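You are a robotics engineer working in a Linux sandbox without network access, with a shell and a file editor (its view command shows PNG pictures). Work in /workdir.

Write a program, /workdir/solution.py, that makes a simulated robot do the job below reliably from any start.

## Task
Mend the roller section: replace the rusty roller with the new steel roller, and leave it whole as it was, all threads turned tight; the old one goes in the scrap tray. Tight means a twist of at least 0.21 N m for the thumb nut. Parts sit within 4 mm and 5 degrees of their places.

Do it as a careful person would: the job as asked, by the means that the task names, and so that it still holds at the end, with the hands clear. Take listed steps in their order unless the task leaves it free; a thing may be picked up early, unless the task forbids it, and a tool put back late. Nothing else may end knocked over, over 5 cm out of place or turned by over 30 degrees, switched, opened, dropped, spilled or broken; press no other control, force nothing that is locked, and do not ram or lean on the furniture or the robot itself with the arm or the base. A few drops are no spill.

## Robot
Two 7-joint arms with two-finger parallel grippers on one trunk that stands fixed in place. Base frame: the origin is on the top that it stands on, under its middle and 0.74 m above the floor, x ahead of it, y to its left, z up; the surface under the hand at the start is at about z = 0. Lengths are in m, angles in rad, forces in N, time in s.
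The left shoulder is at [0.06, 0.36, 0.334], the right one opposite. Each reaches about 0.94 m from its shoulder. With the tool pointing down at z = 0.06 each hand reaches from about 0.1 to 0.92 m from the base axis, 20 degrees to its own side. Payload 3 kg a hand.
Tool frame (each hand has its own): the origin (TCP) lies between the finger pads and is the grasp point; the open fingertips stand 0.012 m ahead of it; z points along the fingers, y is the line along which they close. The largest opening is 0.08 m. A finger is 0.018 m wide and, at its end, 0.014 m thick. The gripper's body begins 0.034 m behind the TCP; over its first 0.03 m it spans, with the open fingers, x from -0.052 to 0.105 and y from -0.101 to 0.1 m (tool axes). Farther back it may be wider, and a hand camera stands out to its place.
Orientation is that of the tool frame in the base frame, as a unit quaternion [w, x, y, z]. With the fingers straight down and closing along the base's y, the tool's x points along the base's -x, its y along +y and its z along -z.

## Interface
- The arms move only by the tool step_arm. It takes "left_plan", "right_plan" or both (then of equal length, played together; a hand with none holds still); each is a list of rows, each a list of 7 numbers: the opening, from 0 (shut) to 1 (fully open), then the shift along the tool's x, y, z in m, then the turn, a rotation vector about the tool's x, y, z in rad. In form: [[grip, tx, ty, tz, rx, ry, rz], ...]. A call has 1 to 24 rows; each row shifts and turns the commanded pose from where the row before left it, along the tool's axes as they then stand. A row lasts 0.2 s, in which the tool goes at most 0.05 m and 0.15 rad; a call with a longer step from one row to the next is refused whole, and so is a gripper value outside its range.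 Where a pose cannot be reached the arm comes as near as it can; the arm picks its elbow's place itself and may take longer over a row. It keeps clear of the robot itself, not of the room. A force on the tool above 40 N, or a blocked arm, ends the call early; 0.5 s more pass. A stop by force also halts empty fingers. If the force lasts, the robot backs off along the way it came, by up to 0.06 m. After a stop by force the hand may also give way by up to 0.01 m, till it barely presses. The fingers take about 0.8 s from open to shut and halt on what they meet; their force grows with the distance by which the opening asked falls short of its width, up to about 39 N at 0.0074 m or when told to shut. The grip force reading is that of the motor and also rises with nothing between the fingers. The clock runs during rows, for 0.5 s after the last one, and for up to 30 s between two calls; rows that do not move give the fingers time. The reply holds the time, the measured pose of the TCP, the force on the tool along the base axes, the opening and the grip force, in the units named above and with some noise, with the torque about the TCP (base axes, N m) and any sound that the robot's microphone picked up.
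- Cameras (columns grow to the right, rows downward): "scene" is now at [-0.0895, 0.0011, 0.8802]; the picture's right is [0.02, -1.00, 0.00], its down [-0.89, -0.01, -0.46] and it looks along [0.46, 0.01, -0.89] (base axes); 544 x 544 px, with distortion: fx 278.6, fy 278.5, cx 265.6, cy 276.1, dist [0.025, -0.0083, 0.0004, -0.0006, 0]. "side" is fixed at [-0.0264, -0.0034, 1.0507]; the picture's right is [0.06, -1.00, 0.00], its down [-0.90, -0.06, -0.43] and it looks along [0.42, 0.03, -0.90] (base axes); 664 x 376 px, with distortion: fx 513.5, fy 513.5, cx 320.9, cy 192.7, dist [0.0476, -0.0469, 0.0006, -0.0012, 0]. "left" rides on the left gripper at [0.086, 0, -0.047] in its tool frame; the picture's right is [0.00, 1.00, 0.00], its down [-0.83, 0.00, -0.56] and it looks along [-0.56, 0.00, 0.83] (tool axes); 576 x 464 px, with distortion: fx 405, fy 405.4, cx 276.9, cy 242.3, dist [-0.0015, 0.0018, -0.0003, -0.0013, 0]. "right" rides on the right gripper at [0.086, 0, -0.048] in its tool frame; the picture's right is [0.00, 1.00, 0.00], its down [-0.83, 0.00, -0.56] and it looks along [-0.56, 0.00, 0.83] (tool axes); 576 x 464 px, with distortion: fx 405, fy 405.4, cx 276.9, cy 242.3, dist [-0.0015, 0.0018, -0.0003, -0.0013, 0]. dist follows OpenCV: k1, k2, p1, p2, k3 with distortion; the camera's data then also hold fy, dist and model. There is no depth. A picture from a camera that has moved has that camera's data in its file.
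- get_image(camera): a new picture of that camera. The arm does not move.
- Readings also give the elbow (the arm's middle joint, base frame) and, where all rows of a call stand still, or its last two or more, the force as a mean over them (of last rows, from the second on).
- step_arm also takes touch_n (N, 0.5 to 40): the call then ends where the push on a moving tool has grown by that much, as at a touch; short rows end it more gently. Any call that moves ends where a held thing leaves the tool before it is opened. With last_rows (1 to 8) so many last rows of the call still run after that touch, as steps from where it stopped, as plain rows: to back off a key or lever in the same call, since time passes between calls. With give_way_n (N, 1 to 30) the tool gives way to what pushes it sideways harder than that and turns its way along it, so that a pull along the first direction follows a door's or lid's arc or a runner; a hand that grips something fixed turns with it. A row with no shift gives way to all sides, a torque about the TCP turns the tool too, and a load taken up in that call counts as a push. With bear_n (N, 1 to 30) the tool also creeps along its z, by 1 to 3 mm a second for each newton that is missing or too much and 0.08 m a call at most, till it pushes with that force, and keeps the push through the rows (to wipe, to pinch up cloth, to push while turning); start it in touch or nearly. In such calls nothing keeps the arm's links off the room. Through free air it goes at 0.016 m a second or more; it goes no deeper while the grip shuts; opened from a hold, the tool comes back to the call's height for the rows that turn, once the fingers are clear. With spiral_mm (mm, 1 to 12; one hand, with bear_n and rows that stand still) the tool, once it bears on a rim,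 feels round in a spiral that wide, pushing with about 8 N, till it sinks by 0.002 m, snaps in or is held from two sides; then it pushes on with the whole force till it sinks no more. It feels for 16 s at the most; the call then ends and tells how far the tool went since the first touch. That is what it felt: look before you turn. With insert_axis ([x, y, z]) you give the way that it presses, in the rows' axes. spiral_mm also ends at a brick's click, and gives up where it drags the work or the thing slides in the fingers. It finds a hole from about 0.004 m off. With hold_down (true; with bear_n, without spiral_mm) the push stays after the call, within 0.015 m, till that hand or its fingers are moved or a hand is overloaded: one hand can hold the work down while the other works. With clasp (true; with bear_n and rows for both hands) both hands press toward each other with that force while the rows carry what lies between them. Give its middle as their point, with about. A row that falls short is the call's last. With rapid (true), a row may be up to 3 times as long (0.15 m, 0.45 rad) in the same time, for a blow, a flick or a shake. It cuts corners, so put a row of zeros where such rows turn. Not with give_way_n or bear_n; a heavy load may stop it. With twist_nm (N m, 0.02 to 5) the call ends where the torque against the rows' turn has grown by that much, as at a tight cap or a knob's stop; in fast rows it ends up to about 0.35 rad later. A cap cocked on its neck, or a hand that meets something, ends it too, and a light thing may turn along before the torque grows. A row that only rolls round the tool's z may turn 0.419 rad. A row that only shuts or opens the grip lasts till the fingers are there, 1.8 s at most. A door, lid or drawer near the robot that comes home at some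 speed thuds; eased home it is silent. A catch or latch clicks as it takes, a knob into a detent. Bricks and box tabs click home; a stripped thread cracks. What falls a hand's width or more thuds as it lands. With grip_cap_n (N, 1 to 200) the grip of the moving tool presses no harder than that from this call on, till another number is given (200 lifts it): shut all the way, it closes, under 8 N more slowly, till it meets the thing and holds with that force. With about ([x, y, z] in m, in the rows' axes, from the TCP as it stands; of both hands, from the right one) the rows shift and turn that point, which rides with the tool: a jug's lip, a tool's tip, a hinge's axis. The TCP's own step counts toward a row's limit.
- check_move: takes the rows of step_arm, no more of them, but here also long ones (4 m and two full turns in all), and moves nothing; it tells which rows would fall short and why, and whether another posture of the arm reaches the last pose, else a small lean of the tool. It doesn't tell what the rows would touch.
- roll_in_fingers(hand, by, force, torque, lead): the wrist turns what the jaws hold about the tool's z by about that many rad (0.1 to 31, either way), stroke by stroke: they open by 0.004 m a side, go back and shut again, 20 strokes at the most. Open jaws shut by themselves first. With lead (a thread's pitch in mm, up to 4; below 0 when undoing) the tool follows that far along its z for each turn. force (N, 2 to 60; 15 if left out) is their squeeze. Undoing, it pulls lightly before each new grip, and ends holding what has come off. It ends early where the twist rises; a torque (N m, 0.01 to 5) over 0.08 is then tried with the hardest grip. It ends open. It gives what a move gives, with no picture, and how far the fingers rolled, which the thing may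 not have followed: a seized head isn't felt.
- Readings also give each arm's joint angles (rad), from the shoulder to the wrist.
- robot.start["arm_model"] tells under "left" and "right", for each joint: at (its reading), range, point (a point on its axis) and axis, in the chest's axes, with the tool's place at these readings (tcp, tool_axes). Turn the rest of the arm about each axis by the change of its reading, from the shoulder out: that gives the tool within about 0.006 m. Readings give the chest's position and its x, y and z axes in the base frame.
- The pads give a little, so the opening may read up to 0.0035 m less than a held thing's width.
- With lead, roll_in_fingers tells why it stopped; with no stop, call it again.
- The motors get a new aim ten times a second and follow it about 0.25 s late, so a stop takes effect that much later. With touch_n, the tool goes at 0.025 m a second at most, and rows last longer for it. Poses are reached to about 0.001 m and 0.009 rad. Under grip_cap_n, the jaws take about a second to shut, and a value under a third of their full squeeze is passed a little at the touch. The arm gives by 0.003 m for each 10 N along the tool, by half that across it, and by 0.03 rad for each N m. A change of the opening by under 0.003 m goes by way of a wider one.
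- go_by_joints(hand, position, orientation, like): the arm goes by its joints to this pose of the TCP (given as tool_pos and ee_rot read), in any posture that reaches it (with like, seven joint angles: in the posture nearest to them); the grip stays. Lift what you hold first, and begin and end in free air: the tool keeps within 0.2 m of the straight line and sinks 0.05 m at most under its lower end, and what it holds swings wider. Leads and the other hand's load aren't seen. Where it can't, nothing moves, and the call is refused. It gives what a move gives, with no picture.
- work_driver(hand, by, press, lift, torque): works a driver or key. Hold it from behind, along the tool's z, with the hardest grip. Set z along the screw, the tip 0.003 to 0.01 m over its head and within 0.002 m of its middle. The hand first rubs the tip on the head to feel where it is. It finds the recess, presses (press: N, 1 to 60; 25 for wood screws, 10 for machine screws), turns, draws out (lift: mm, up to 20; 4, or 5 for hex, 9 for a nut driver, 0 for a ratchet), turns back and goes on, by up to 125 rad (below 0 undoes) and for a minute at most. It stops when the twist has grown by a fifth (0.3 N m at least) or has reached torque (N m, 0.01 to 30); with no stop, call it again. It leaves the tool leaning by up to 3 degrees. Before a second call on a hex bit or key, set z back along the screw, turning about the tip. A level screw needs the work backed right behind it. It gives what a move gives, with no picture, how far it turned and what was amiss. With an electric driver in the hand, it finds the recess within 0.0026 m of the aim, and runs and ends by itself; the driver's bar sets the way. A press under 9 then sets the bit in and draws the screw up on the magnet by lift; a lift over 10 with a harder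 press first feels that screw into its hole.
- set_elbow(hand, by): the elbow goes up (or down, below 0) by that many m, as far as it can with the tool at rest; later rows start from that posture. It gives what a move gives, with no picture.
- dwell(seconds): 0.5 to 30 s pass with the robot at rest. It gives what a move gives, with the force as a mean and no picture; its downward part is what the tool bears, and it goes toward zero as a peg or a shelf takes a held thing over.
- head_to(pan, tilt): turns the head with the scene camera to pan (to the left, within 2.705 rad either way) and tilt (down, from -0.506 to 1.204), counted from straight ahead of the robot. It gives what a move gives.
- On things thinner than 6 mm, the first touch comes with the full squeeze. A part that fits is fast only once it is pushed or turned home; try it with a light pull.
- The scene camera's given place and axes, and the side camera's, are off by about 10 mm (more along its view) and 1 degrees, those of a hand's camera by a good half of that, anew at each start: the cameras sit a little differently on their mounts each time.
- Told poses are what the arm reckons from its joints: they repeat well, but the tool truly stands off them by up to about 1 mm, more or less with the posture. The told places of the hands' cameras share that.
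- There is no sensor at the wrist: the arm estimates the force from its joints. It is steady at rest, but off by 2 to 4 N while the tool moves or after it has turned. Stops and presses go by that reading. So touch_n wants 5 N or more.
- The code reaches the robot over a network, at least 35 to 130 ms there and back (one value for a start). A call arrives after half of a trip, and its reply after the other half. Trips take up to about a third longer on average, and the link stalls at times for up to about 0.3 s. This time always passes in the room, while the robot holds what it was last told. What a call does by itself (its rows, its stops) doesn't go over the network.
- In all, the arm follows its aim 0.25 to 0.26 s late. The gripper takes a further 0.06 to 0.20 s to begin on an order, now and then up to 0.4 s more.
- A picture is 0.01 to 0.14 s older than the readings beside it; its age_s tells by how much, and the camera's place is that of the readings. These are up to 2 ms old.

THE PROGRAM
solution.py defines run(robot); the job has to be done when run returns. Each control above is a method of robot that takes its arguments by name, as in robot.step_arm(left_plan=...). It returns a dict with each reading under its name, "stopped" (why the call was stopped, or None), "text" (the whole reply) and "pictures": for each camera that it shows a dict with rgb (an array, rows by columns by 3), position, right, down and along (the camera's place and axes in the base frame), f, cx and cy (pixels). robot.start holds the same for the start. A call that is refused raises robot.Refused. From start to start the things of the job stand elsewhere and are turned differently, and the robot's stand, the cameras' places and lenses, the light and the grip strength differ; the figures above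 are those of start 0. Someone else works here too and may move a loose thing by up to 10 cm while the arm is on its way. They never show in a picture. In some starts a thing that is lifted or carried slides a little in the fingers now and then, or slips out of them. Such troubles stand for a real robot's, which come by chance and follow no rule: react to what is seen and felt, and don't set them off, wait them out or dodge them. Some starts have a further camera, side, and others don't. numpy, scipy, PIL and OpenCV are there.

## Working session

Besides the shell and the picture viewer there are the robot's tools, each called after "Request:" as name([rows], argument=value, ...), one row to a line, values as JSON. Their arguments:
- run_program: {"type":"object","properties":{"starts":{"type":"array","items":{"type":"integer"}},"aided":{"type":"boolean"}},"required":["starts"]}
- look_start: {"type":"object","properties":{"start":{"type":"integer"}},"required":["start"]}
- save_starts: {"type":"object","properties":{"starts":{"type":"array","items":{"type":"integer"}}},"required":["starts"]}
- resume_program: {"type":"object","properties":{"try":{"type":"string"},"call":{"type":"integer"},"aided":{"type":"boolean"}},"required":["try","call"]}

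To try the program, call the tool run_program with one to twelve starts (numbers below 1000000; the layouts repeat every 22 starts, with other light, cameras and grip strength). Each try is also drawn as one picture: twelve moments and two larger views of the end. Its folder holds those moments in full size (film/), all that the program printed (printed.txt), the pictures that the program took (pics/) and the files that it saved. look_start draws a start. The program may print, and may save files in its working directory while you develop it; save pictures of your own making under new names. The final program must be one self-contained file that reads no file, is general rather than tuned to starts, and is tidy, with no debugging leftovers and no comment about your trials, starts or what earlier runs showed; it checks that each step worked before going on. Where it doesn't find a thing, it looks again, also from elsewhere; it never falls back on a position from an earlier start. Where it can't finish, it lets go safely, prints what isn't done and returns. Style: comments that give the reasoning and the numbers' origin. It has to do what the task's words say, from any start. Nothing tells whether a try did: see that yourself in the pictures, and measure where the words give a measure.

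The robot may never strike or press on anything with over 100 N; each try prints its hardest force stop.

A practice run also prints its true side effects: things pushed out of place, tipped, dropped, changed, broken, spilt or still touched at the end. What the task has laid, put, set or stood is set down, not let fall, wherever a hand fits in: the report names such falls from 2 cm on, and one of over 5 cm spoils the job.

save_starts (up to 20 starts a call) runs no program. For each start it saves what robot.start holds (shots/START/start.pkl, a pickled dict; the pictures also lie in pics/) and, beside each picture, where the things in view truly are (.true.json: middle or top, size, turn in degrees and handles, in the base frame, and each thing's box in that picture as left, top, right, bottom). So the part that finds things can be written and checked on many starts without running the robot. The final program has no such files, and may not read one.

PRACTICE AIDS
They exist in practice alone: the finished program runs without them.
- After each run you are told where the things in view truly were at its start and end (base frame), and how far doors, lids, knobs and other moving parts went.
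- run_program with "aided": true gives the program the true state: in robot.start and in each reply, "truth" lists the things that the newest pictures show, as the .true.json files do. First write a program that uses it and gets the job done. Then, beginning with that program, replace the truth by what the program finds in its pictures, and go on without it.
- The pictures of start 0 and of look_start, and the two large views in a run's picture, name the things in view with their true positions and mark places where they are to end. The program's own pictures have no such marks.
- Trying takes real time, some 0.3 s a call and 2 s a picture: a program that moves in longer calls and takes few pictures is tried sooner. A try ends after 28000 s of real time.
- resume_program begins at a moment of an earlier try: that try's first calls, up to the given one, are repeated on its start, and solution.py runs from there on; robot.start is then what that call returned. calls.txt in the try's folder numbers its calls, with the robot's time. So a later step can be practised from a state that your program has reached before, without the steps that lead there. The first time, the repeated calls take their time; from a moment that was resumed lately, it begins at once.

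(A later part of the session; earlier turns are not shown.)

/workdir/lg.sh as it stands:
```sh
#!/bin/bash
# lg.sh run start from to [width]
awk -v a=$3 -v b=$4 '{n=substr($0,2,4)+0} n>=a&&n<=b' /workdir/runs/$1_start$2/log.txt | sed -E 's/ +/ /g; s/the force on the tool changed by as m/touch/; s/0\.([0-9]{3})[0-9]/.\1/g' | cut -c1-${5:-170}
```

```bash
cd /workdir; ./lg.sh 028 144 600 9999 190 | grep -v unreach | head -60
```

```text
[ 602 1180] grasp thumb nut [0.278 0.314 0.018 0.002 0.452 1.733] in [-0. 0. -0.011 -3.142 -0.45 0. ] gap .028 F 33.8 q [ 1.1 1.4 0.7 0.6 -0.8 1.7 -0.2]
[ 604 1183] park right
[ 604 1183] free_spots thumb nut [0.31 0.365 1.342] room 0.055
[ 640 1202] stop: touch z .018 F [-0.5, -0.7, -0.9] grip .028 33.9
[ 641 1204] stop: touch z .018 F [0.1, -0.1, 0.6] grip .028 34.0
[ 646 1212] measure thumb nut 0.98 [ 0.31 0.397 0.007 -3.139 -0.002 -1.011] d [ 0.7 1.8 -1.5 1.2 0.1 0. ] ERR [ 1.1 1. -1.5] 0.0 tilt 180 | 0:34/35 3:9/9
[ 650 1219] measure thumb nut 0.94 [ 0.31 0.396 0.008 -3.143 -0.005 -1.011] d [-0.1 -0.6 1. -4.1 -2.9 0. ] ERR [ 1. 0.5 -0.5] 0.0 tilt 180 | 0:54/58 3:15/15
[ 653 1223] stop: touch z .031 F [-0.1, 0.0, 1.6] grip .043 0.2
[ 654 1224] stop: touch z .030 F [-1.0, 0.5, 0.6] grip .043 0.1
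[ 654 1224] Trouble: the hand met something on its way to the thumb nut.
[ 654 1224] recover right
[ 656 1228] put_on thumb nut right
[ 660 1235] measure thumb nut 0.96 [ 0.31 0.397 0.007 3.144 -0.002 -1.41 ] d [ 0. 0.7 -1. 2.4 1.8 0. ] ERR [ 1. 1.1 -1.5] 0.0 tilt 180 | 0:33/35 3:9/9
[ 663 1239] measure thumb nut 0.98 [ 0.309 0.396 0.008 3.14 0.003 -1.41 ] d [-0.6 -1. 1.1 -3.6 5.6 0. ] ERR [ 0.4 0.1 -0.4] 0.0 tilt 180 | 0:56/58 3:15/15
[ 677 1252] grasp thumb nut [0.305 0.4 0.017 0.002 0.001 2.518] in [-0.005 -0. -0.009 3.142 -0.002 0. ] gap .028 F 33.9 q [ 1.1 1.5 0.4 0.5 -0.4 1.2 -1.2]
[ 679 1255] turn_over thumb nut right
[ 682 1262] check_hold thumb nut True 0.95 [ -4.7 1. -9.5 3141.7 -1.4 0. ] ERR [ 0.6 -0.4 0.8] 0.0 tilt 90 | 0:60/65 3:19/19
[ 699 1299] park left
[ 699 1299] free_spots thumb nut [ 0.415 -0.1 -2.071] room 0.085
[ 703 1312] stop: touch z .017 F [0.1, -2.3, 0.4] grip .028 34.4
[ 704 1313] stop: touch z .017 F [-0.1, 0.7, -0.2] grip .028 33.8
[ 718 1344] measure thumb nut 0.94 [ 0.416 -0.099 0.007 0.002 0.004 -2.076] d [-0. 1. -1.2 -2.1 2. -0. ] ERR [ 0.7 0.7 -1.2] 0.0 tilt 0 | 0:37/41 2:11/11
[ 721 1348] measure thumb nut 0.96 [ 0.416 -0.099 0.007 0.003 0.01 -2.076] d [0.2 0.3 0.4 1.2 5.4 0. ] ERR [ 0.9 1. -0.7] 0.0 tilt 0 | 0:57/59 2:14/15
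[ 733 1359] grasp thumb nut [ 0.419 -0.095 0.017 -0.003 -0.001 0.947] in [-0.005 0. -0.009 0. -0.01 -0. ] gap .028 F 33.8 q [ 0.7 0.4 -0.1 2.5 0.2 0.2 -0.4]
[ 739 1371] check_hold thumb nut True 0.92 [-6. 0.8 -9.4 0. -3.4 -0. ] ERR [-0.5 -0.5 -0.6] 0.0 tilt 1 | 0:70/75 2:17/19
[ 740 1371] measure frame 0.81 [ 0.311 0.15 -0. 0.001 -0.001 0.162] d [-1.6 -0.1 0.1 0.2 -0.5 1. ] ERR [ 0.2 0.9 -0. ] -0.7 tilt 0 | 0:0/19 1:3/6 2:21/21 4:0/1 6:51/51 7:21/22 8:51/51 10:3/6
[ 748 1379] stop: touch z .095 F [-1.2, -0.3, 1.3] grip .028 33.4
[ 749 1380] stop: touch z .095 F [-0.6, -0.7, 0.3] grip .028 34.1
[ 750 1383] stop: it sank and bears again, or is held f z .088 F [-1.3, -0.4, 0.1] grip .028 33.8
[ 750 1383] seat thumb nut off [-0.9 -1.2 7.2] q [ 0.9 0.7 0.4 1.8 -0.3 0.7 -1.9]
[ 750 1383] screw_on thumb nut right
[ 754 1452] roll 31 18.5 7 z .084
[ 757 1516] roll 21.3 15.533 6 z .080
[ 760 1542] roll 5.8 2.356 3 the twist at the wrist rose to the torque asked for z .082
[ 763 1557] roll 3.4 0.017 2 the twist at the wrist rose to the torque asked for z .080
[ 768 1562] measure thumb nut 0.95 [ 0.293 0.263 0.072 0.003 -0.003 0.162] d [-0.1 0.3 -0.3 2.6 -1.6 -0. ] ERR [ 0.6 0.6 -0.3] 0.0 tilt 0 | 0:50/52 2:14/14
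[ 768 1562] confirm thumb nut off [-0.1 0.3 -0.3 2.6 -1.6]
[ 773 1574] END cpu 8
```

```bash
cd /workdir && ls && cat mk.sh && ./mk.sh dbg.py && wc -l src/* solution.py dbg.py
```

```text
__pycache__
dbg.py
e1.py
e2.py
e3.py
e4.py
e5.py
e6.py
e7.py
e8.py
e9.py
ed.py
ex1.py
ex10.py
ex11.py
ex2.py
ex3.py
ex4.py
ex5.py
ex6.py
ex7.py
ex8.py
ex9.py
exc.py
fv.py
kin.py
lay.py
lg.sh
lib0.py
lib1.py
lib2.py
mk.sh
mont.py
off.py
pics
prep.py
res.py
runs
shots
show.py
solution.py
src
src_old
src_v1
src_v2
src_v3
start0
t1.py
t10.py
t11.py
t12.py
t13.py
t14.py
t15.py
t16.py
t17.py
t18.py
t19.py
t2.py
t20.py
t21.py
t22.py
t23.py
t24.py
t25.py
t26.py
t27.py
t28.py
t29.py
t3.py
t4.py
t5.py
t6.py
t7.py
t8.py
t9.py
tl.py
v
vt.py
x1.py
#!/bin/bash
cd /workdir; cat src/*.py $@ > solution.py; python3 -m py_compile solution.py && python3 -m pyflakes solution.py 2>/dev/null | grep -v redefinition; wc -l solution.py
1493 solution.py
    74 src/a_geom.py
   123 src/b_model.py
   263 src/c_vision.py
   193 src/d_arm.py
    58 src/e_things.py
   687 src/f_job.py
  1493 solution.py
    95 dbg.py
  2986 total
```

```bash
cd /workdir && cat src/f_job.py
```

```text
LOW = 0.065  # the hand's body still passes 2 cm over the studs, and a load has under 5 cm to fall
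CARRY = 0.115  # the hand's height with a load: a roller then passes 12 mm over the studs
ALOFT = TALL + 0.04  # from here on the fingertips pass over everything
MARGIN = 0.04
# Points round the underside of the gripper's body and of its camera, in the hand's axes.
HAND = np.array([[x, side * y, 0.031] for side in (-1, 1) for x, y in
                 ((-0.1, 0.02), (-0.05, 0.02), (-0.04, 0.02), (-0.03, 0.1), (0.03, 0.1), (0.04, 0.04), (0.052, 0.01))])
FINGERS = box(-0.012 * UP, [0.018, 0.072, 0])  # the fingertips' outer corners, opened for a nut
DETOURS = [np.zeros(3)] + [r * heading(a) for r in (0.06, 0.12, 0.2) for a in np.arange(8) * np.pi / 4]
GOOD = 0.65
LEAD = PITCH / (2 * np.pi)
STROKE = 2.4
TRIES = 6


class Job:
    def __init__(self, robot):
        self.robot = robot
        self.arms = [Arm(robot, side) for side in ('left', 'right')]
        self.arm = self.held = self.in_hand = None
        self.frame = Thing('frame', whole_frame_parts(), [RAIL[0], 2 * RAIL_V + RAIL[1], 2 * FRAME_TOP])
        self.tray = Thing('scrap tray', tray_parts(), TRAY)
        self.old, self.new = make_roller('rusty roller', 'red light'), make_roller('new roller', 'light red')
        self.nuts, self.keepers = [make_nut(stud) for stud in STUDS], [make_keeper(stud) for stud in STUDS]
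        self.things = [self.frame, self.tray, self.old, self.new, *self.nuts, *self.keepers]
        self.idle = []  # the slots of the rollers that stay
        self.bumps = []  # poses that the hand could not get down to
        self.low_clutter = self.tall_clutter = None  # the places of what else is on the bench

    # ---- Getting about

    def known(self, *but):
        return [thing for thing in self.things if thing.pose is not None and thing not in (self.held, *but)]

    def room(self, places):
        """How far, sideways, each place is from anything that reaches up to it."""
        # The rim of the low clutter is mostly shadow.
        gaps = [(self.low_clutter.query(places[..., :2])[0] + 0.015, 0.02), (self.tall_clutter.query(places[..., :2])[0], ALOFT + 0.02)]
        gaps += [(thing.gap_to(places), thing.top()) for thing in self.known()]
        gaps += [(np.maximum(apart(places, stud) - 0.005, 0), STUD_TOP) for stud in point(self.frame.pose, STUDS)]
        return np.min([np.where(places[..., 2] < top, gap, 1) for gap, top in gaps], axis=0)

    def hand_room(self, poses):
        body = HAND
        if self.held:
            underside = point(self.in_hand, self.held.spine()) - (self.held.size[2] / 2 + 0.008) * UP
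            body = np.vstack([HAND, underside])
        return self.room(np.array([point(pose, body) for pose in poses])).min(axis=1)

    def room_along(self, way):
        return self.hand_room(np.linspace(way[:-1], way[1:], 9).reshape(-1, 6)).min()

    def risk(self, poses):
        """For each pose of the hand: how far it or its load comes within the margin, or out of easy reach."""
        return np.maximum(MARGIN - self.hand_room(poses), 0) + [0.2 * self.arm.strain(pose) for pose in poses]

    def gate(self, pose):
        """A nut that slips over the frame may fall in under the rollers, so it comes and goes by the rail's outside."""
        if self.held not in self.nuts or self.frame.gap_to(pose[:3]) > 0:
            return pose
        u, v, _ = point(inverse(self.frame.pose), pose[:3])
        return np.r_[point(self.frame.pose, [u, np.sign(v) * (RAIL_V + 0.065), pose[2]]), pose[3:]]

    def ways(self, goal):
        """Up, across and down again, the shortest safe way first. A load stays low, in case it slips."""
        first, last, ways = self.gate(self.arm.pose), self.gate(goal), []
        usual = np.clip(max(first[2], last[2]), CARRY, ALOFT)
        for z in (LOW, usual) if self.held else (usual, ALOFT):
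            start, end = at_height(first, z), at_height(last, z)
            if z > CARRY + 0.05:
                start, end = self.arm.drawn_in(start), self.arm.drawn_in(end)
            for shift in DETOURS:
                via = moved((start + end) / 2, shift)
                poses = np.vstack([np.linspace(start, via, 7), np.linspace(via, end, 7)])
                risk = self.risk(poses) + 0.03 * (self.held in self.nuts) * (self.frame.gap_to(poses[:, :3]) < 0.02)
                if z > LOW or self.room_along([start, via, end]) > 0.02:
                    cost = 40 * risk.mean() + apart(start, via) + apart(via, end) + 2 * z
                    ways.append((cost, [first, start, via, end, last, goal]))
        return [way for _, way in sorted(ways, key=first_of)]

    def travel(self, plans):
        """Takes the hand to the first pose of one of the plans, and returns that plan's index.

        A plan lists poses that the arm must be able to pass. Earlier plans are preferred, unless they are riskier.
        """
        arm = self.arm
        plans = [[arm.wound(pose) for pose in plan] for plan in plans]
        for k in np.argsort([0.001 * k + self.risk(plan).max() for k, plan in enumerate(plans)]):
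            for way in self.ways(plans[k][0])[:7:3]:
                if not arm.reaches(way + plans[k][1:]):
                    continue
                if self.room_along(way) > 0.005:
                    arm.go(*way, step=0.025 if self.held else 0.04)
                elif any(arm.feel(pose, 10, step=0.005) for pose in way):
                    raise Trouble('the hand met something on its way')
                return k
        raise OutOfReach(f'the {arm.side} arm does not reach there')

    def arms_for(self, *places):
        """Both arms, first the one that reaches these places more easily."""
        return sorted(self.arms, key=lambda arm: max(map(arm.strain, places)) + 0.004 * (arm is not self.arm))

    def use(self, arm, toward=BENCH):
        """One arm works at a time, and the other stands back. An arm with a load stays."""
        if arm is not self.arm and not self.held:
            if self.arm:
                self.arm.rise()
                self.arm.stow()
                self.arm = None
            if arm:
                arm.swing(FOLDED)
                arm.face(toward)
                self.arm = arm

    # ---- Finding things

    def look(self, at):
        view = self.arm.look()
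        if self.held:
            view.hidden_by.append((self.held.parts, compose(view.hand, self.in_hand)))
        view.hidden_by += [(thing.parts, thing.pose) for thing in self.known(at, self.tray)]
        return view

    def overview(self):
        self.use(None)
        self.robot.head_to(pan=0, tilt=1.1)
        shoulders = [Part(rings(arm.shoulder, 2, [(-0.05, 0.09), (0.03, 0.1)])) for arm in self.arms]
        return View(self.robot.get_image(camera='scene')['pictures']['scene'], np.zeros(6), [(shoulders, np.zeros(6))])

    def look_down(self, thing, pose, z):
        """A picture with the pose in its middle, from that height, or from aloft if there is no room."""
        # Seen from its side, both ends of a roller are in the picture.
        first = self.arm.facing(pose, np.pi / 2 * (thing in (self.old, self.new)))
        if thing.round:
            first = self.arm.bearing(pose)
            if self.frame.gap_to(pose[:3]) > 0 and apart(pose, self.arm.shoulder) < FARTHEST:
                # Seen from outside the frame, a nut cannot hide behind a rail.
                first = np.arctan2(*(self.frame.pose - pose)[1::-1])
        plans = []
        for height in sorted({max(z, CARRY), ALOFT}):
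            # The camera sits 0.086 m behind and 0.047 m over the hand's point, and looks ahead by 6 in 10.
            ahead = 0.6 * (height - pose[2] + 0.047) - 0.086
            plans += [[self.arm.drawn_in(level(pose[:3] * FLAT - ahead * heading(yaw) + height * UP, yaw))]
                      for yaw in first + ALL_ROUND]
        self.travel(plans)
        return self.look(thing)

    def mistaken(self, view, thing, pose):
        """True if the thing would be sunk in the bench there, or if a known part of much its shape shows there."""
        if thing in (self.frame, self.tray):
            return False
        others = [other.pose for other in self.known(thing, self.frame, self.tray) if other.round == thing.round]
        others += [compose(self.frame.pose, level([u, 0, AXLE_Z], np.pi / 2)) for u in self.idle if not thing.round]
        for other in others:
            # One picture tells little of depth, so the pose slides along the line of sight to the other's height.
            sight = pose[:3] - view.eye
            along, across, _ = point(inverse(other), view.eye + sight * (other[2] - view.eye[2]) / sight[2])
            alike = thing.round or abs(wrap(pose[5] - other[5], np.pi)) < 0.15
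            if alike and abs(along) < thing.size[0] / 2 and abs(across) < 0.015:
                return True
        return pose[2] < self.on_bench(thing, pose)[2] - 0.005

    def matches(self, view, thing, middle, half, cell, count):
        """Poses about middle where the picture looks like the thing: (score, pose), best first."""
        yaws = [0] if thing.round else np.arange(0, np.pi, 4 * cell / thing.size[0])
        found = search(view, thing.parts, middle, half, yaws, cell, count + 40)
        return [(score, pose) for score, pose in found if not self.mistaken(view, thing, pose)][:count]

    def measure(self, view, thing, guess):
        """How well the thing's outline fits near the guess, and its pose there. A nut may lie on its head."""
        tilt = 0.002 if thing in (self.frame, self.tray) else 0.03
        slack = thing.slack([0.01, 0.01, tilt / 3], tilt, 0.03)
        guess = at_height(guess, max(guess[2], self.on_bench(thing, guess)[2]))
        share, pose = refine(view, thing.parts, guess, slack)
        if thing.round and share < 0.9 and not self.on_stud(thing, guess):
            other_way = np.r_[guess[:3], wrap(guess[3] + np.pi), guess[4:]]
            share, pose = max((share, pose), refine(view, thing.parts, other_way, slack), key=first_of)
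        if self.mistaken(view, thing, pose):
            return 0.0, pose
        # The leaflet's print has edges enough to fit much of any outline.
        return share - 0.15 * (self.tall_clutter.query(pose[:2])[0] < 0.005), pose

    def best_fit(self, view, thing, middle, half, cell):
        fits = [self.measure(view, thing, guess) for _, guess in self.matches(view, thing, middle, half, cell, 5)]
        return max(fits, key=first_of, default=(0.0, None))

    def on_bench(self, thing, place):
        return place[:3] * FLAT + (thing is not self.frame) * thing.size[2] / 2 * UP

    def head_matches(self, view, thing):
        found = self.matches(view, thing, self.on_bench(thing, BENCH), 0.6, 0.003 if thing.size[1] < 0.1 else 0.004, 150)
        if thing is self.new:
            # Steel shows little from afar, so it must also be grey and have bare bench round it.
            places, odd = not_bench(view)
            odd = cKDTree(places[odd][~view.covered(places[odd]), :2])
            ring = rings(np.zeros(3), 2, [(0, 1)]) * [0.17, 0.08, 0]
            found = [(score * (odd.query(point(pose, ring)[:, :2])[0] > 0.006).mean(), pose) for score, pose in found
                     if colour(view, point(pose, thing.spine(0.7)))[1] < 0.3 and self.frame.gap_to(pose[:3]) > 0.02]
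        # Chance edges score up to about 0.27.
        return [pose for score, pose in sorted(found, key=first_of, reverse=True) if score > 0.28]

    def leads(self, thing):
        """Poses worth a close look. The search widens from where the thing was to the whole bench."""
        def places():
            yield thing.pose
            yield from self.head_matches(self.overview(), thing)[:3]
            yield from (level([x, y, 0], 0) for y in (0.45, 0.2, -0.05, -0.3, -0.5) for x in (0.22, 0.46))

        yield thing.pose
        seen = []
        for place in places():
            if all(apart(place, other) > 0.06 for other in seen):
                seen.append(place)
                self.use(self.arms_for(place)[0], place)
                with contextlib.suppress(OutOfReach):
                    view = self.look_down(thing, place, ALOFT)
                    # A thing that slipped may lie on the bench or on top of the rollers.
                    found = [self.best_fit(view, thing, self.on_bench(thing, place) + lift * UP, 0.2, 0.003)
                             for lift in (0, AXLE_Z + ROLLER_RADIUS)]
                    yield from (pose for share, pose in sorted(found, key=first_of, reverse=True) if share > 0.55)

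    def find(self, thing, arm=None):
        for lead in self.leads(thing):
            self.use(arm or self.arms_for(lead)[0], lead)
            for _ in range(2):
                try:
                    view = self.look_down(thing, lead, lead[2] + 0.06 + 0.4 * thing.size[0])
                except OutOfReach:
                    break
                share, pose = self.measure(view, thing, lead)
                if share < 0.8:
                    share, pose = max((share, pose), self.best_fit(view, thing, lead[:3], 0.12, 0.002), key=first_of)
                if share > GOOD and apart(pose, lead) < 0.04:
                    return self.place(thing, pose)
                if share < 0.5:
                    break
                lead = pose
        raise Trouble(f'the {thing.name} was not found')

    def place(self, thing, pose):
        """Notes where the thing is. What lies in the frame or the tray has moved with it."""
        if thing in (self.frame, self.tray) and thing.pose is not None:
            pose = np.r_[pose[:5], thing.pose[5] + wrap(pose[5] - thing.pose[5], np.pi)]
            for other in self.known(self.frame, self.tray):
                if thing.gap_to(other.pose[:3]) == 0:
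                    other.pose = compose(pose, compose(inverse(thing.pose), other.pose))
        thing.pose = pose

    def calibrate(self, arm):
        """Finds where the hand's camera truly sits, from pictures of the whole frame taken from all sides."""
        self.use(arm, self.frame.pose)
        frame = self.frame.pose
        frame[5] = wrap(frame[5], np.pi)
        views, far_side = [], -arm.sign * RAIL_V
        for u, v, z, yaw in ((-0.02, 0, ALOFT, 0), (0, 0.8, 0.19, -1.57), (0, 0.8, 0.17, -3.14), (0, 0.5, 0.2, 0.7),
                             (0, 1, 0.13, 0), (0, 1, CARRY, 0)):
            self.travel([[compose(frame, level([u, v * far_side, z], arm.sign * yaw + other))] for other in (0, 0.5, -0.5)])
            views.append(arm.look())
            if len(views) == 1:
                frame = self.matches(views[0], self.frame, frame[:3], 0.14, 0.003, 1)[0][1]
                frame[5] = wrap(frame[5], np.pi)
            # The slack is what the robot's data give for its cameras, and for a level bench at z = 0.
            frame, mount, share = fit(views, self.frame.parts, frame * [1, 1, 0, 0, 0, 1], [0.01, 0.01, 0.001, 0.002, 0.002, 0.03],
                                      np.zeros(6), [0.006] * 3 + [0.012] * 3)
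< truncated lines 267-377 >
...     self.arm.go(at_height(self.arm.pose, max(self.arm.pose[2], LOW if self.arm.pose[2] < 0.04 else CARRY)), step=0.01)
        self.check_grip(thing)

    def pick_up(self, thing, goals):
        """Lifts the thing, or else brings it to where it can be lifted."""
        for arm in self.arms_for(thing.pose, *goals):
            before = thing.pose
            self.find(thing, arm)
            if self.frame.gap_to(before[:3]) == 0 and apart(before, thing.pose) > 0.005:
                # It may have moved with the frame.
                thing.pose = before
                self.find(self.frame, arm)
                self.find(thing, arm)
            self.use(arm, thing.pose)
            with contextlib.suppress(OutOfReach):
                self.grasp(thing, [thing.hold(0)] if self.on_stud(thing, thing.pose) else thing.holds, goals)
                return self.lift(thing)
            with contextlib.suppress(OutOfReach):
                if thing.round and not self.on_stud(thing, thing.pose):
                    self.grasp(thing, LEANING)
                    self.lift(thing)
                    return self.park()
                if thing is self.new:
                    return self.draw_out(thing)
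        raise Trouble(f'neither arm reaches the {thing.name}')

    def fetch(self, thing, goals=()):
        """Ends with the thing right side up in an upright hand, and lifted clear."""
        for _ in range(4):
            if self.held is not thing:
                self.pick_up(thing, goals)
            if self.held and abs(self.in_hand[4]) > 0.25:
                self.park()
            elif self.held and overturned(self.in_hand):
                self.turn_over(thing)
                self.park()
            elif self.held:
                return
        raise Trouble(f'the {thing.name} cannot be brought into the hand')

    def draw_out(self, roller):
        """Where the hand reaches only an end of the roller, it slides the roller that way and lets go."""
        self.grasp(roller, [roller.hold(along) for along in (-0.065, -0.08, -0.09)])
        shift = (0.04 - self.in_hand[0]) * heading(self.arm.pose[5])
        self.arm.go(moved(self.arm.pose, shift + 0.001 * UP), step=0.004)
        roller.pose = moved(roller.pose, shift)
        self.let_go(roller)

    def turn_over(self, nut):
        """A nut that fell on its head is passed to the other hand, which takes it from the far side."""
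        giver, taker = sorted(self.arms, key=lambda arm: arm is not self.arm)
        giver.rise()
        try:
            giver.swing(FACING)
            self.check_grip(nut)
            self.check_hold()
            # The two pairs of fingers cross at a right angle.
            taker.swing(FOLDED)
            taker.swing(FACING - np.r_[np.zeros(6), np.pi / 2])
            taker.jaws(nut.size[1] + 0.014)
            for back in (0.04, 0.04, 0, 0):
                taker.shift(point(giver.pose, self.in_hand[:3] - (nut.above + back) * UP) - taker.pose[:3])
            taker.jaws(0)
            if taker.gap > nut.size[1] - 0.004:
                self.arm, self.in_hand = taker, inverse(nut.hold(0))
        finally:
            free = giver if self.arm is taker else taker
            free.jaws(nut.size[1] + 0.014)
            free.shift(0.08 * rotation(free.pose)[:, 2])
            free.stow()
            self.arm.face(BENCH)
        self.check_grip(nut)

    def check_hold(self):
        """Measures how the thing sits in the fingers, for it may have slid. False if that does not show."""
        thing, view = self.held, self.arm.look()
        view = view.within(view.hand)
        slack = thing.slack([0.005, 0.0005, 0.002], 0.03, 0.003) * [1, 1, 1, 0.1, 1, 1]
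        best = 0.0, self.in_hand
        for shift in (0, 0.005, -0.005, 0.012, -0.012):
            share, pose = refine(view, thing.parts, moved(self.in_hand, [shift, 0, 0]), slack)
            # Of two fits that are about as good, the one with the smaller slide is the likelier.
            best = max(best, (share - 8 * abs(pose[0] - self.in_hand[0]), pose), key=first_of)
            if share > 0.85:
                break
        if best[0] > 0.6:
            self.in_hand = best[1]
        return best[0] > 0.6

    def hand_for(self, pose):
        return compose(pose, inverse(self.in_hand))

    def arrive(self, holder, seats):
        """Brings the load to one of these poses in the frame or the tray, but not yet down. Returns the hand's goal.

        Just short of it, one picture tells how the load sits and another whether the holder has been moved.
        """
        back, inward = self.held.peek

        def plan(seat):
            hand = self.hand_for(compose(holder.pose, seat))
            aside = inward / RAIL_V * (holder.pose[:3] - hand[:3]) - back * heading(hand[5])
            return [at_height(moved(hand, aside), CARRY + 0.01), at_height(hand, CARRY), hand]

        for found_anew in (False, True):
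            seat = seats[self.travel([plan(seat) for seat in seats])]
            self.check_grip(self.held)
            if not self.check_hold():
                raise Trouble(f'the {self.held.name} sits badly in the fingers')
            share, pose = self.measure(self.look(holder), holder, holder.pose)
            if share > GOOD:
                self.place(holder, pose)
            if share > GOOD or found_anew:
                break
            self.find(holder)
        self.arm.go(plan(seat)[1])
        return plan(seat)[2]

    def let_go(self, thing):
        self.held = None
        self.arm.jaws(thing.size[1] + 0.014)
        self.arm.go(moved(self.arm.pose, 0.03 * UP), step=0.01)

    def set_down(self, hand):
        """Lowers the load till it stands, with the hand at about that pose, and lets go."""
        thing, arm = self.held, self.arm
        arm.feel(moved(hand, 0.012 * UP), 9, step=0.005)
        if arm.pose[2] > hand[2] + 0.016:
            raise Trouble(f'something is in the way of the {thing.name}')
        if not arm.feel(moved(hand, -0.012 * UP), 6, step=0.002) and arm.pose[2] > hand[2] + 0.003:
            raise Trouble(f'the {thing.name} did not touch down')
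        thing.pose = compose(arm.pose, self.in_hand)
        self.let_go(thing)

    def free_spots(self, thing):
        """Poses on the bench near the hand, with room for the thing and for the hand."""
        arm = self.arm
        x, y = np.mgrid[0.1:0.7:0.015, -0.7:0.7:0.015].reshape(2, -1)
        places = np.c_[x, y, 0 * x + thing.size[2] / 2]
        places = places[(arm.strain(places) < 0.025) & (self.room(places) > 0.025)]
        here = self.gate(arm.pose)[:3]
        across = (self.frame.gap_to(np.linspace(here, places, 20)) == 0).mean(axis=0)
        # The arm that will put the thing back must reach it too.
        strain = arm.strain(places) + self.arms_for(point(self.frame.pose, thing.seat[:3]))[0].strain(places)
        distance = apart(places, here) + across * (4 if thing.round else 0.5) + 4 * strain
        spots = []
        for yaw in arm.pose[5] + np.arange(-8, 8) * np.pi / 8:
            spot = np.r_[0, 0, 0, np.pi * overturned(self.in_hand), 0, yaw]
            room = self.room(places[:, None] + point(spot, thing.spine())).min(axis=1)
            hand_room = self.room(places[:, None] + point(self.hand_for(spot), HAND)).min(axis=1)
            cost = (distance + 0.02 * abs(yaw - arm.pose[5])
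                    + 15 * (np.maximum(0.055 - room, 0) + np.maximum(MARGIN - hand_room, 0)))
            spots += [(cost[k], moved(spot, places[k])) for k in np.argsort(cost)[:7:6]]
        return [spot for _, spot in sorted(spots, key=first_of)][:12]

    def park(self):
        hands = [self.hand_for(spot) for spot in self.free_spots(self.held)]
        self.set_down(hands[self.travel([[at_height(hand, CARRY), hand] for hand in hands])])

    def seat(self, thing):
        """Lowers the held thing onto its place in the frame, and keeps hold of it."""
        arm = self.arm
        # A nut is set on with the wrist wound back, ready for a long first stroke.
        best = arm.easy_yaw(self.frame.pose) + 1.5 if thing.round else arm.bearing(self.frame.pose)
        hand = self.arrive(self.frame, sorted(thing.seats(), key=lambda seat: abs(wrap(self.frame.pose[5] + seat[5] - best))))
        # So far over its place, a keeper or a nut meets the stud's end, and a roller's body would meet a rail.
        rim = RAIL[2] + ROLLER_RADIUS - AXLE_Z if thing is self.new else STUD_TOP + thing.size[2] / 2 - thing.seat[2]
        arm.settle(moved(hand, (rim + 0.003) * UP))
        if not arm.feel(moved(hand, -0.012 * UP), 6, step=0.002):
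            raise Trouble(f'the {thing.name} did not touch down')
        # What stops on the pins' tips or in the slots' mouths, 11 mm up, slides home when it is let go.
        highest = hand[2] + min(rim - 0.003, 0.014)
        if arm.pose[2] > highest:
            arm.play([[0] * 7] * 4, bear_n=8, spiral_mm=4)
        if arm.pose[2] > highest:
            raise Trouble(f'the {thing.name} does not go in')
        self.check_grip(thing)
        thing.pose = compose(arm.pose, self.in_hand)

    def confirm(self, thing):
        """Looks whether the thing sits in its place.

        The task allows 4 mm, and a picture is good to 1 mm. A nut that is a turn short of its seat is not tight.
        """
        self.find(thing, self.arm)
        off = compose(inverse(compose(self.frame.pose, thing.seat)), thing.pose)
        if np.hypot(*off[:2]) > 0.003 or off[2] + abs(off[4]) * thing.size[0] / 4 > (PITCH if thing.round else 0.003):
            raise Trouble(f'the {thing.name} does not sit in its place')

    # ---- The threads

    def regrip(self, axis, z, yaw):
        self.arm.spin(0.042, yaw)
        self.arm.go(level(axis * FLAT + z * UP, yaw))

    def unscrew(self, nut):
        """Turns the gripped nut, stroke by stroke, till it comes off in the fingers."""
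        arm, axis = self.arm, nut.pose[:3]
        easy, first, turned = arm.easy_yaw(axis), nut.pose[2] + nut.above, 0
        for _ in range(13):
            start = arm.pose[5]
            arm.spin(0, easy + STROKE, LEAD * (easy + STROKE - start))
            self.check_grip(nut)
            turned += arm.pose[5] - start
            # A nut that is off rests on the thread's end.
            z = min(first + LEAD * turned, STUD_TOP + 0.002 + nut.above)
            if turned > THREAD + 2 and not arm.feel(moved(arm.pose, 0.008 * UP), 7, step=0.002):
                return
            self.regrip(axis, z, easy - STROKE)
        raise Trouble('the nut does not come off')

    def screw_on(self, nut):
        """Turns the held nut, which rests on the thread's end, till it is tight."""
        arm, turned = self.arm, 1.5
        # The first stroke, about the nut's own axis, starts the thread before the fingers let go.
        arm.go(*(self.hand_for(nut.pose - [0, 0, 0.0003 + LEAD * angle, 0, 0, angle]) for angle in np.linspace(0, turned, 12)))
        self.held, nut.pose = None, compose(self.frame.pose, nut.seat)
        tight = False
        for _ in range(10):
            to_go = max(THREAD - turned, 0)
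            self.regrip(nut.pose[:3], nut.pose[2] + nut.above + LEAD * to_go, arm.pose[5])
            rolled, stopped = arm.tighten(min(to_go + 3, 31))
            # The twist is only an estimate, so a stop must come near the thread's end, and is tried once more.
            if tight:
                return
            turned += rolled
            tight = stopped and turned > THREAD - 2.5
        raise Trouble('the nut does not get tight')

    # ---- The job

    def take_off(self, thing):
        self.fetch(thing)
        if thing in self.keepers:
            self.check_hold()
        self.park()
        self.find(thing, self.arm)
        if thing.pose[2] > thing.size[2]:
            raise Trouble(f'the {thing.name} does not lie on the bench')

    def scrap(self, roller):
        # The tray's floor is 4 mm thick, and it is 25 mm longer than the roller at each end.
        spots = [level([along, 0, 0.004], yaw) for along in (0, -0.015, 0.015) for yaw in (0, np.pi)]
        self.fetch(roller, [compose(self.tray.pose, spot) for spot in spots])
        self.set_down(self.arrive(self.tray, spots))
        self.find(roller, self.arm)
        if self.tray.gap_to(point(roller.pose, roller.spine())).max() > 0 or roller.pose[2] > 0.03:
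            raise Trouble('the rusty roller does not lie in the tray')

    def put_on(self, thing):
        self.fetch(thing, [compose(self.frame.pose, seat) for seat in thing.seats()])
        self.seat(thing)
        if thing in self.nuts:
            self.screw_on(thing)
        self.let_go(thing)
        self.confirm(thing)

    def recover(self, afresh):
        """After trouble: notes a lost load and lifts the hand clear. Afresh, the next try has a new grip and posture."""
        arm = self.arm
        if arm is None:
            return
        if self.held and not self.gripping(self.held):
            self.held.pose = level(self.on_bench(self.held, compose(arm.pose, self.in_hand)), arm.pose[5])
            self.held = None
        if not self.held:
            arm.jaws(min(arm.gap + 0.012, 0.054))
        arm.go(at_height(arm.pose, max(arm.pose[2], CARRY)), step=0.01)
        if afresh:
            if self.held:
                self.park()
            self.use(None)

    def attempt(self, step, *things):
        for count in range(TRIES + 1):
            try:
                if count:
                    self.recover(afresh=count % 2 == 0)
                if count < TRIES:
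                    step(*things)
                    return True
            except (Trouble, self.robot.Refused) as trouble:
                print(f'Trouble: {trouble}.')
        return False

    def nearer_first(self, things):
        """First the thing that the working arm serves, which saves a change of arms."""
        return sorted(things, key=lambda thing: self.arms_for(point(self.frame.pose, thing.seat[:3]))[0] is not self.arm)

    def steps(self):
        for step, things in ((self.take_off, self.nuts), (self.take_off, self.keepers), (self.scrap, [self.old]),
                             (self.put_on, [self.new]), (self.put_on, self.keepers), (self.put_on, self.nuts)):
            yield from ((step, thing) for thing in self.nearer_first(things))

    def work(self):
        for arm in self.arms:
            arm.rise()
            arm.stow()
        if not self.attempt(self.survey):
            print('Not done: the whole job. Nothing has been taken apart.')
        else:
            steps = self.steps()
            for step, thing in steps:
                if not self.attempt(step, thing):
                    print('Not done:', ', '.join(f'{step.__name__.replace("_", " ")} the {thing.name}'
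                                                 for step, thing in [(step, thing), *steps]))
        self.use(None)


def run(robot):
    Job(robot).work()
```

```bash
cd /workdir && sed -n 262,382p src/f_job.py
```

```text
                frame = self.matches(views[0], self.frame, frame[:3], 0.14, 0.003, 1)[0][1]
                frame[5] = wrap(frame[5], np.pi)
            # The slack is what the robot's data give for its cameras, and for a level bench at z = 0.
            frame, mount, share = fit(views, self.frame.parts, frame * [1, 1, 0, 0, 0, 1], [0.01, 0.01, 0.001, 0.002, 0.002, 0.03],
                                      np.zeros(6), [0.006] * 3 + [0.012] * 3)
            self.frame.pose = frame
        if share < GOOD:
            raise Trouble('the pictures of the frame do not agree')
        arm.mount = mount
        for view in views:
            view.set_mount(mount)
        return views

    def map_clutter(self, view):
        """What the head camera sees within 4 cm of a found thing is that thing, its shadow or its cradle.

        So is a patch of under 0.025 m2, the size of the empty cradle. Anything else may be as tall as the leaflet.
        """
        grid, odd = not_bench(view)
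        places, tall = grid[odd], odd.copy()
        gaps = [thing.gap_to(places + (view.eye - places) * z / view.eye[2]) for thing in self.known() for z in (0, thing.top())]
        tall[odd] = (np.min(gaps, axis=0) > 0.04) & ~view.covered(places)
        tall = large_patches(tall, 0.025 / 0.005 ** 2)
        self.low_clutter, self.tall_clutter = cKDTree(grid[odd & ~tall, :2]), cKDTree(grid[tall, :2])

    def survey(self):
        """Finds the things, the free bench, the cameras' true places and the rusty roller's slot."""
        view = self.overview()
        for thing in (self.frame, self.tray, self.new):
            thing.pose = next(iter(self.head_matches(view, thing)), level(self.on_bench(thing, BENCH), 0))
        self.map_clutter(view)
        for arm in self.arms_for(self.frame.pose):
            views = self.calibrate(arm)
        # Rust has a saturation of about 0.5, steel under 0.25.
        spines = [point(self.frame.pose, [[u, v, AXLE_Z + 0.01] for v in np.linspace(-0.08, 0.08, 17)]) for u in SLOTS]
        tints = np.nanmedian([[colour(view, spine)[1] for spine in spines] for view in views], axis=0)
        if not tints.max() > np.median(tints) + 0.15:
            raise Trouble('no roller looks rusty')
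        slot = SLOTS[np.argmax(tints)]
        self.idle = [u for u in SLOTS if u != slot]
        self.old.seat = self.new.seat = level([slot, 0, AXLE_Z], np.pi / 2)
        for thing in (self.old, *self.keepers, *self.nuts):
            thing.pose = compose(self.frame.pose, thing.seat)
        # Nothing is taken apart before the new roller and the tray are known to be there.
        for thing in sorted((self.tray, self.new), key=lambda thing: self.arms_for(thing.pose)[0] is not self.arm):
            self.find(thing)
        self.map_clutter(view)
        self.frame.parts = bare_frame_parts(self.idle)

    # ---- Taking and setting down

    def on_stud(self, thing, pose):
        return thing.round and pose[2] > NUT_Z - 0.005 and apart(pose, point(self.frame.pose, STUDS)).min() < 0.01

    def gripping(self, thing):
        # The pads give, so the gap reads up to 3.5 mm under the width.
        return -0.004 < self.arm.gap - thing.size[1] < 0.002

    def check_grip(self, thing):
        if not self.gripping(thing):
            raise Trouble(f'the {thing.name} is not in the fingers')

    def grasp(self, thing, holds, goals=()):
        """Closes the hand on the thing, with a hold from which the arm can take it to one of the goals."""
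        arm = self.arm
        yaws = arm.facing(thing.pose) + np.array([0, np.pi])
        if thing.round:
            # Square to the frame, the hand comes closest to a rail.
            yaws = arm.bearing(thing.pose) + wrap(self.frame.pose[5] - arm.bearing(thing.pose), np.pi / 4) + ALL_ROUND

        def grip(hold, yaw):
            slope = thing.pose[4] * np.cos(thing.pose[5] - yaw)
            return moved(compose(level(thing.pose[:3], yaw), hold), -slope * hold[0] * UP)

        def plan(hold, yaw):
            hand = grip(hold, yaw)
            ends = sorted((compose(goal, hold) for goal in goals),
                          key=lambda end: arm.strain(end) + 0.005 * abs(wrap(end[5] - arm.easy_yaw(end))))[:1]
            return [moved(hand, 0.035 * UP), hand] + [at_height(pose, CARRY) for end in ends for pose in (hand, end)] + ends

        def room(choice):
            hand = grip(*choice)
            return self.room(point(hand, np.vstack([HAND, FINGERS]))).min() if thing.round else 0.02

        # A hold that met something is not tried again, while there is another.
        choices = [choice for choice in itertools.product(holds, yaws) if room(choice) > 0.004]
        choices = [choice for choice in choices
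                   if all(np.linalg.norm(wrap(grip(*choice) - bump)) > 0.03 for bump in self.bumps)] or choices
        choices.sort(key=lambda choice: -min(room(choice), 0.02))
        arm.opening = thing.size[1] + 0.014
        hold, yaw = choices[self.travel([plan(*choice) for choice in choices])]
        # A last look: the thing may have been moved while the arm was on its way.
        share, pose = self.measure(self.look(thing), thing, thing.pose)
        if share < GOOD or apart(pose, thing.pose) > 0.01:
            raise Trouble(f'the {thing.name} is no longer where it was')
        if not thing.round:
            yaw += wrap(pose[5] - yaw, np.pi)
        thing.pose = np.r_[pose[:2], max(pose[2], thing.size[2] / 2), np.pi * overturned(pose), pose[4] * np.cos(pose[5] - yaw), yaw]
        goal = grip(hold, yaw)
        arm.settle(moved(goal, 0.025 * UP))
        if arm.feel(goal, 9) and arm.pose[2] > goal[2] + 0.002:
            self.bumps.append(goal)
            raise Trouble(f'the hand met something on its way to the {thing.name}')
        arm.settle(goal)
        arm.jaws(0)
        self.check_grip(thing)
        self.in_hand = compose(inverse(goal), thing.pose)

    def lift(self, thing):
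        if self.on_stud(thing, thing.pose):
            self.unscrew(thing)
        # 15 N is four times a roller's weight.
        if self.arm.feel(moved(self.arm.pose, 0.02 * UP), 15, step=0.005):
            raise Trouble(f'the {thing.name} is stuck')
        self.held = thing
        self.arm.go(at_height(self.arm.pose, max(self.arm.pose[2], LOW if self.arm.pose[2] < 0.04 else CARRY)), step=0.01)
        self.check_grip(thing)

    def pick_up(self, thing, goals):
        """Lifts the thing, or else brings it to where it can be lifted."""
        for arm in self.arms_for(thing.pose, *goals):
```

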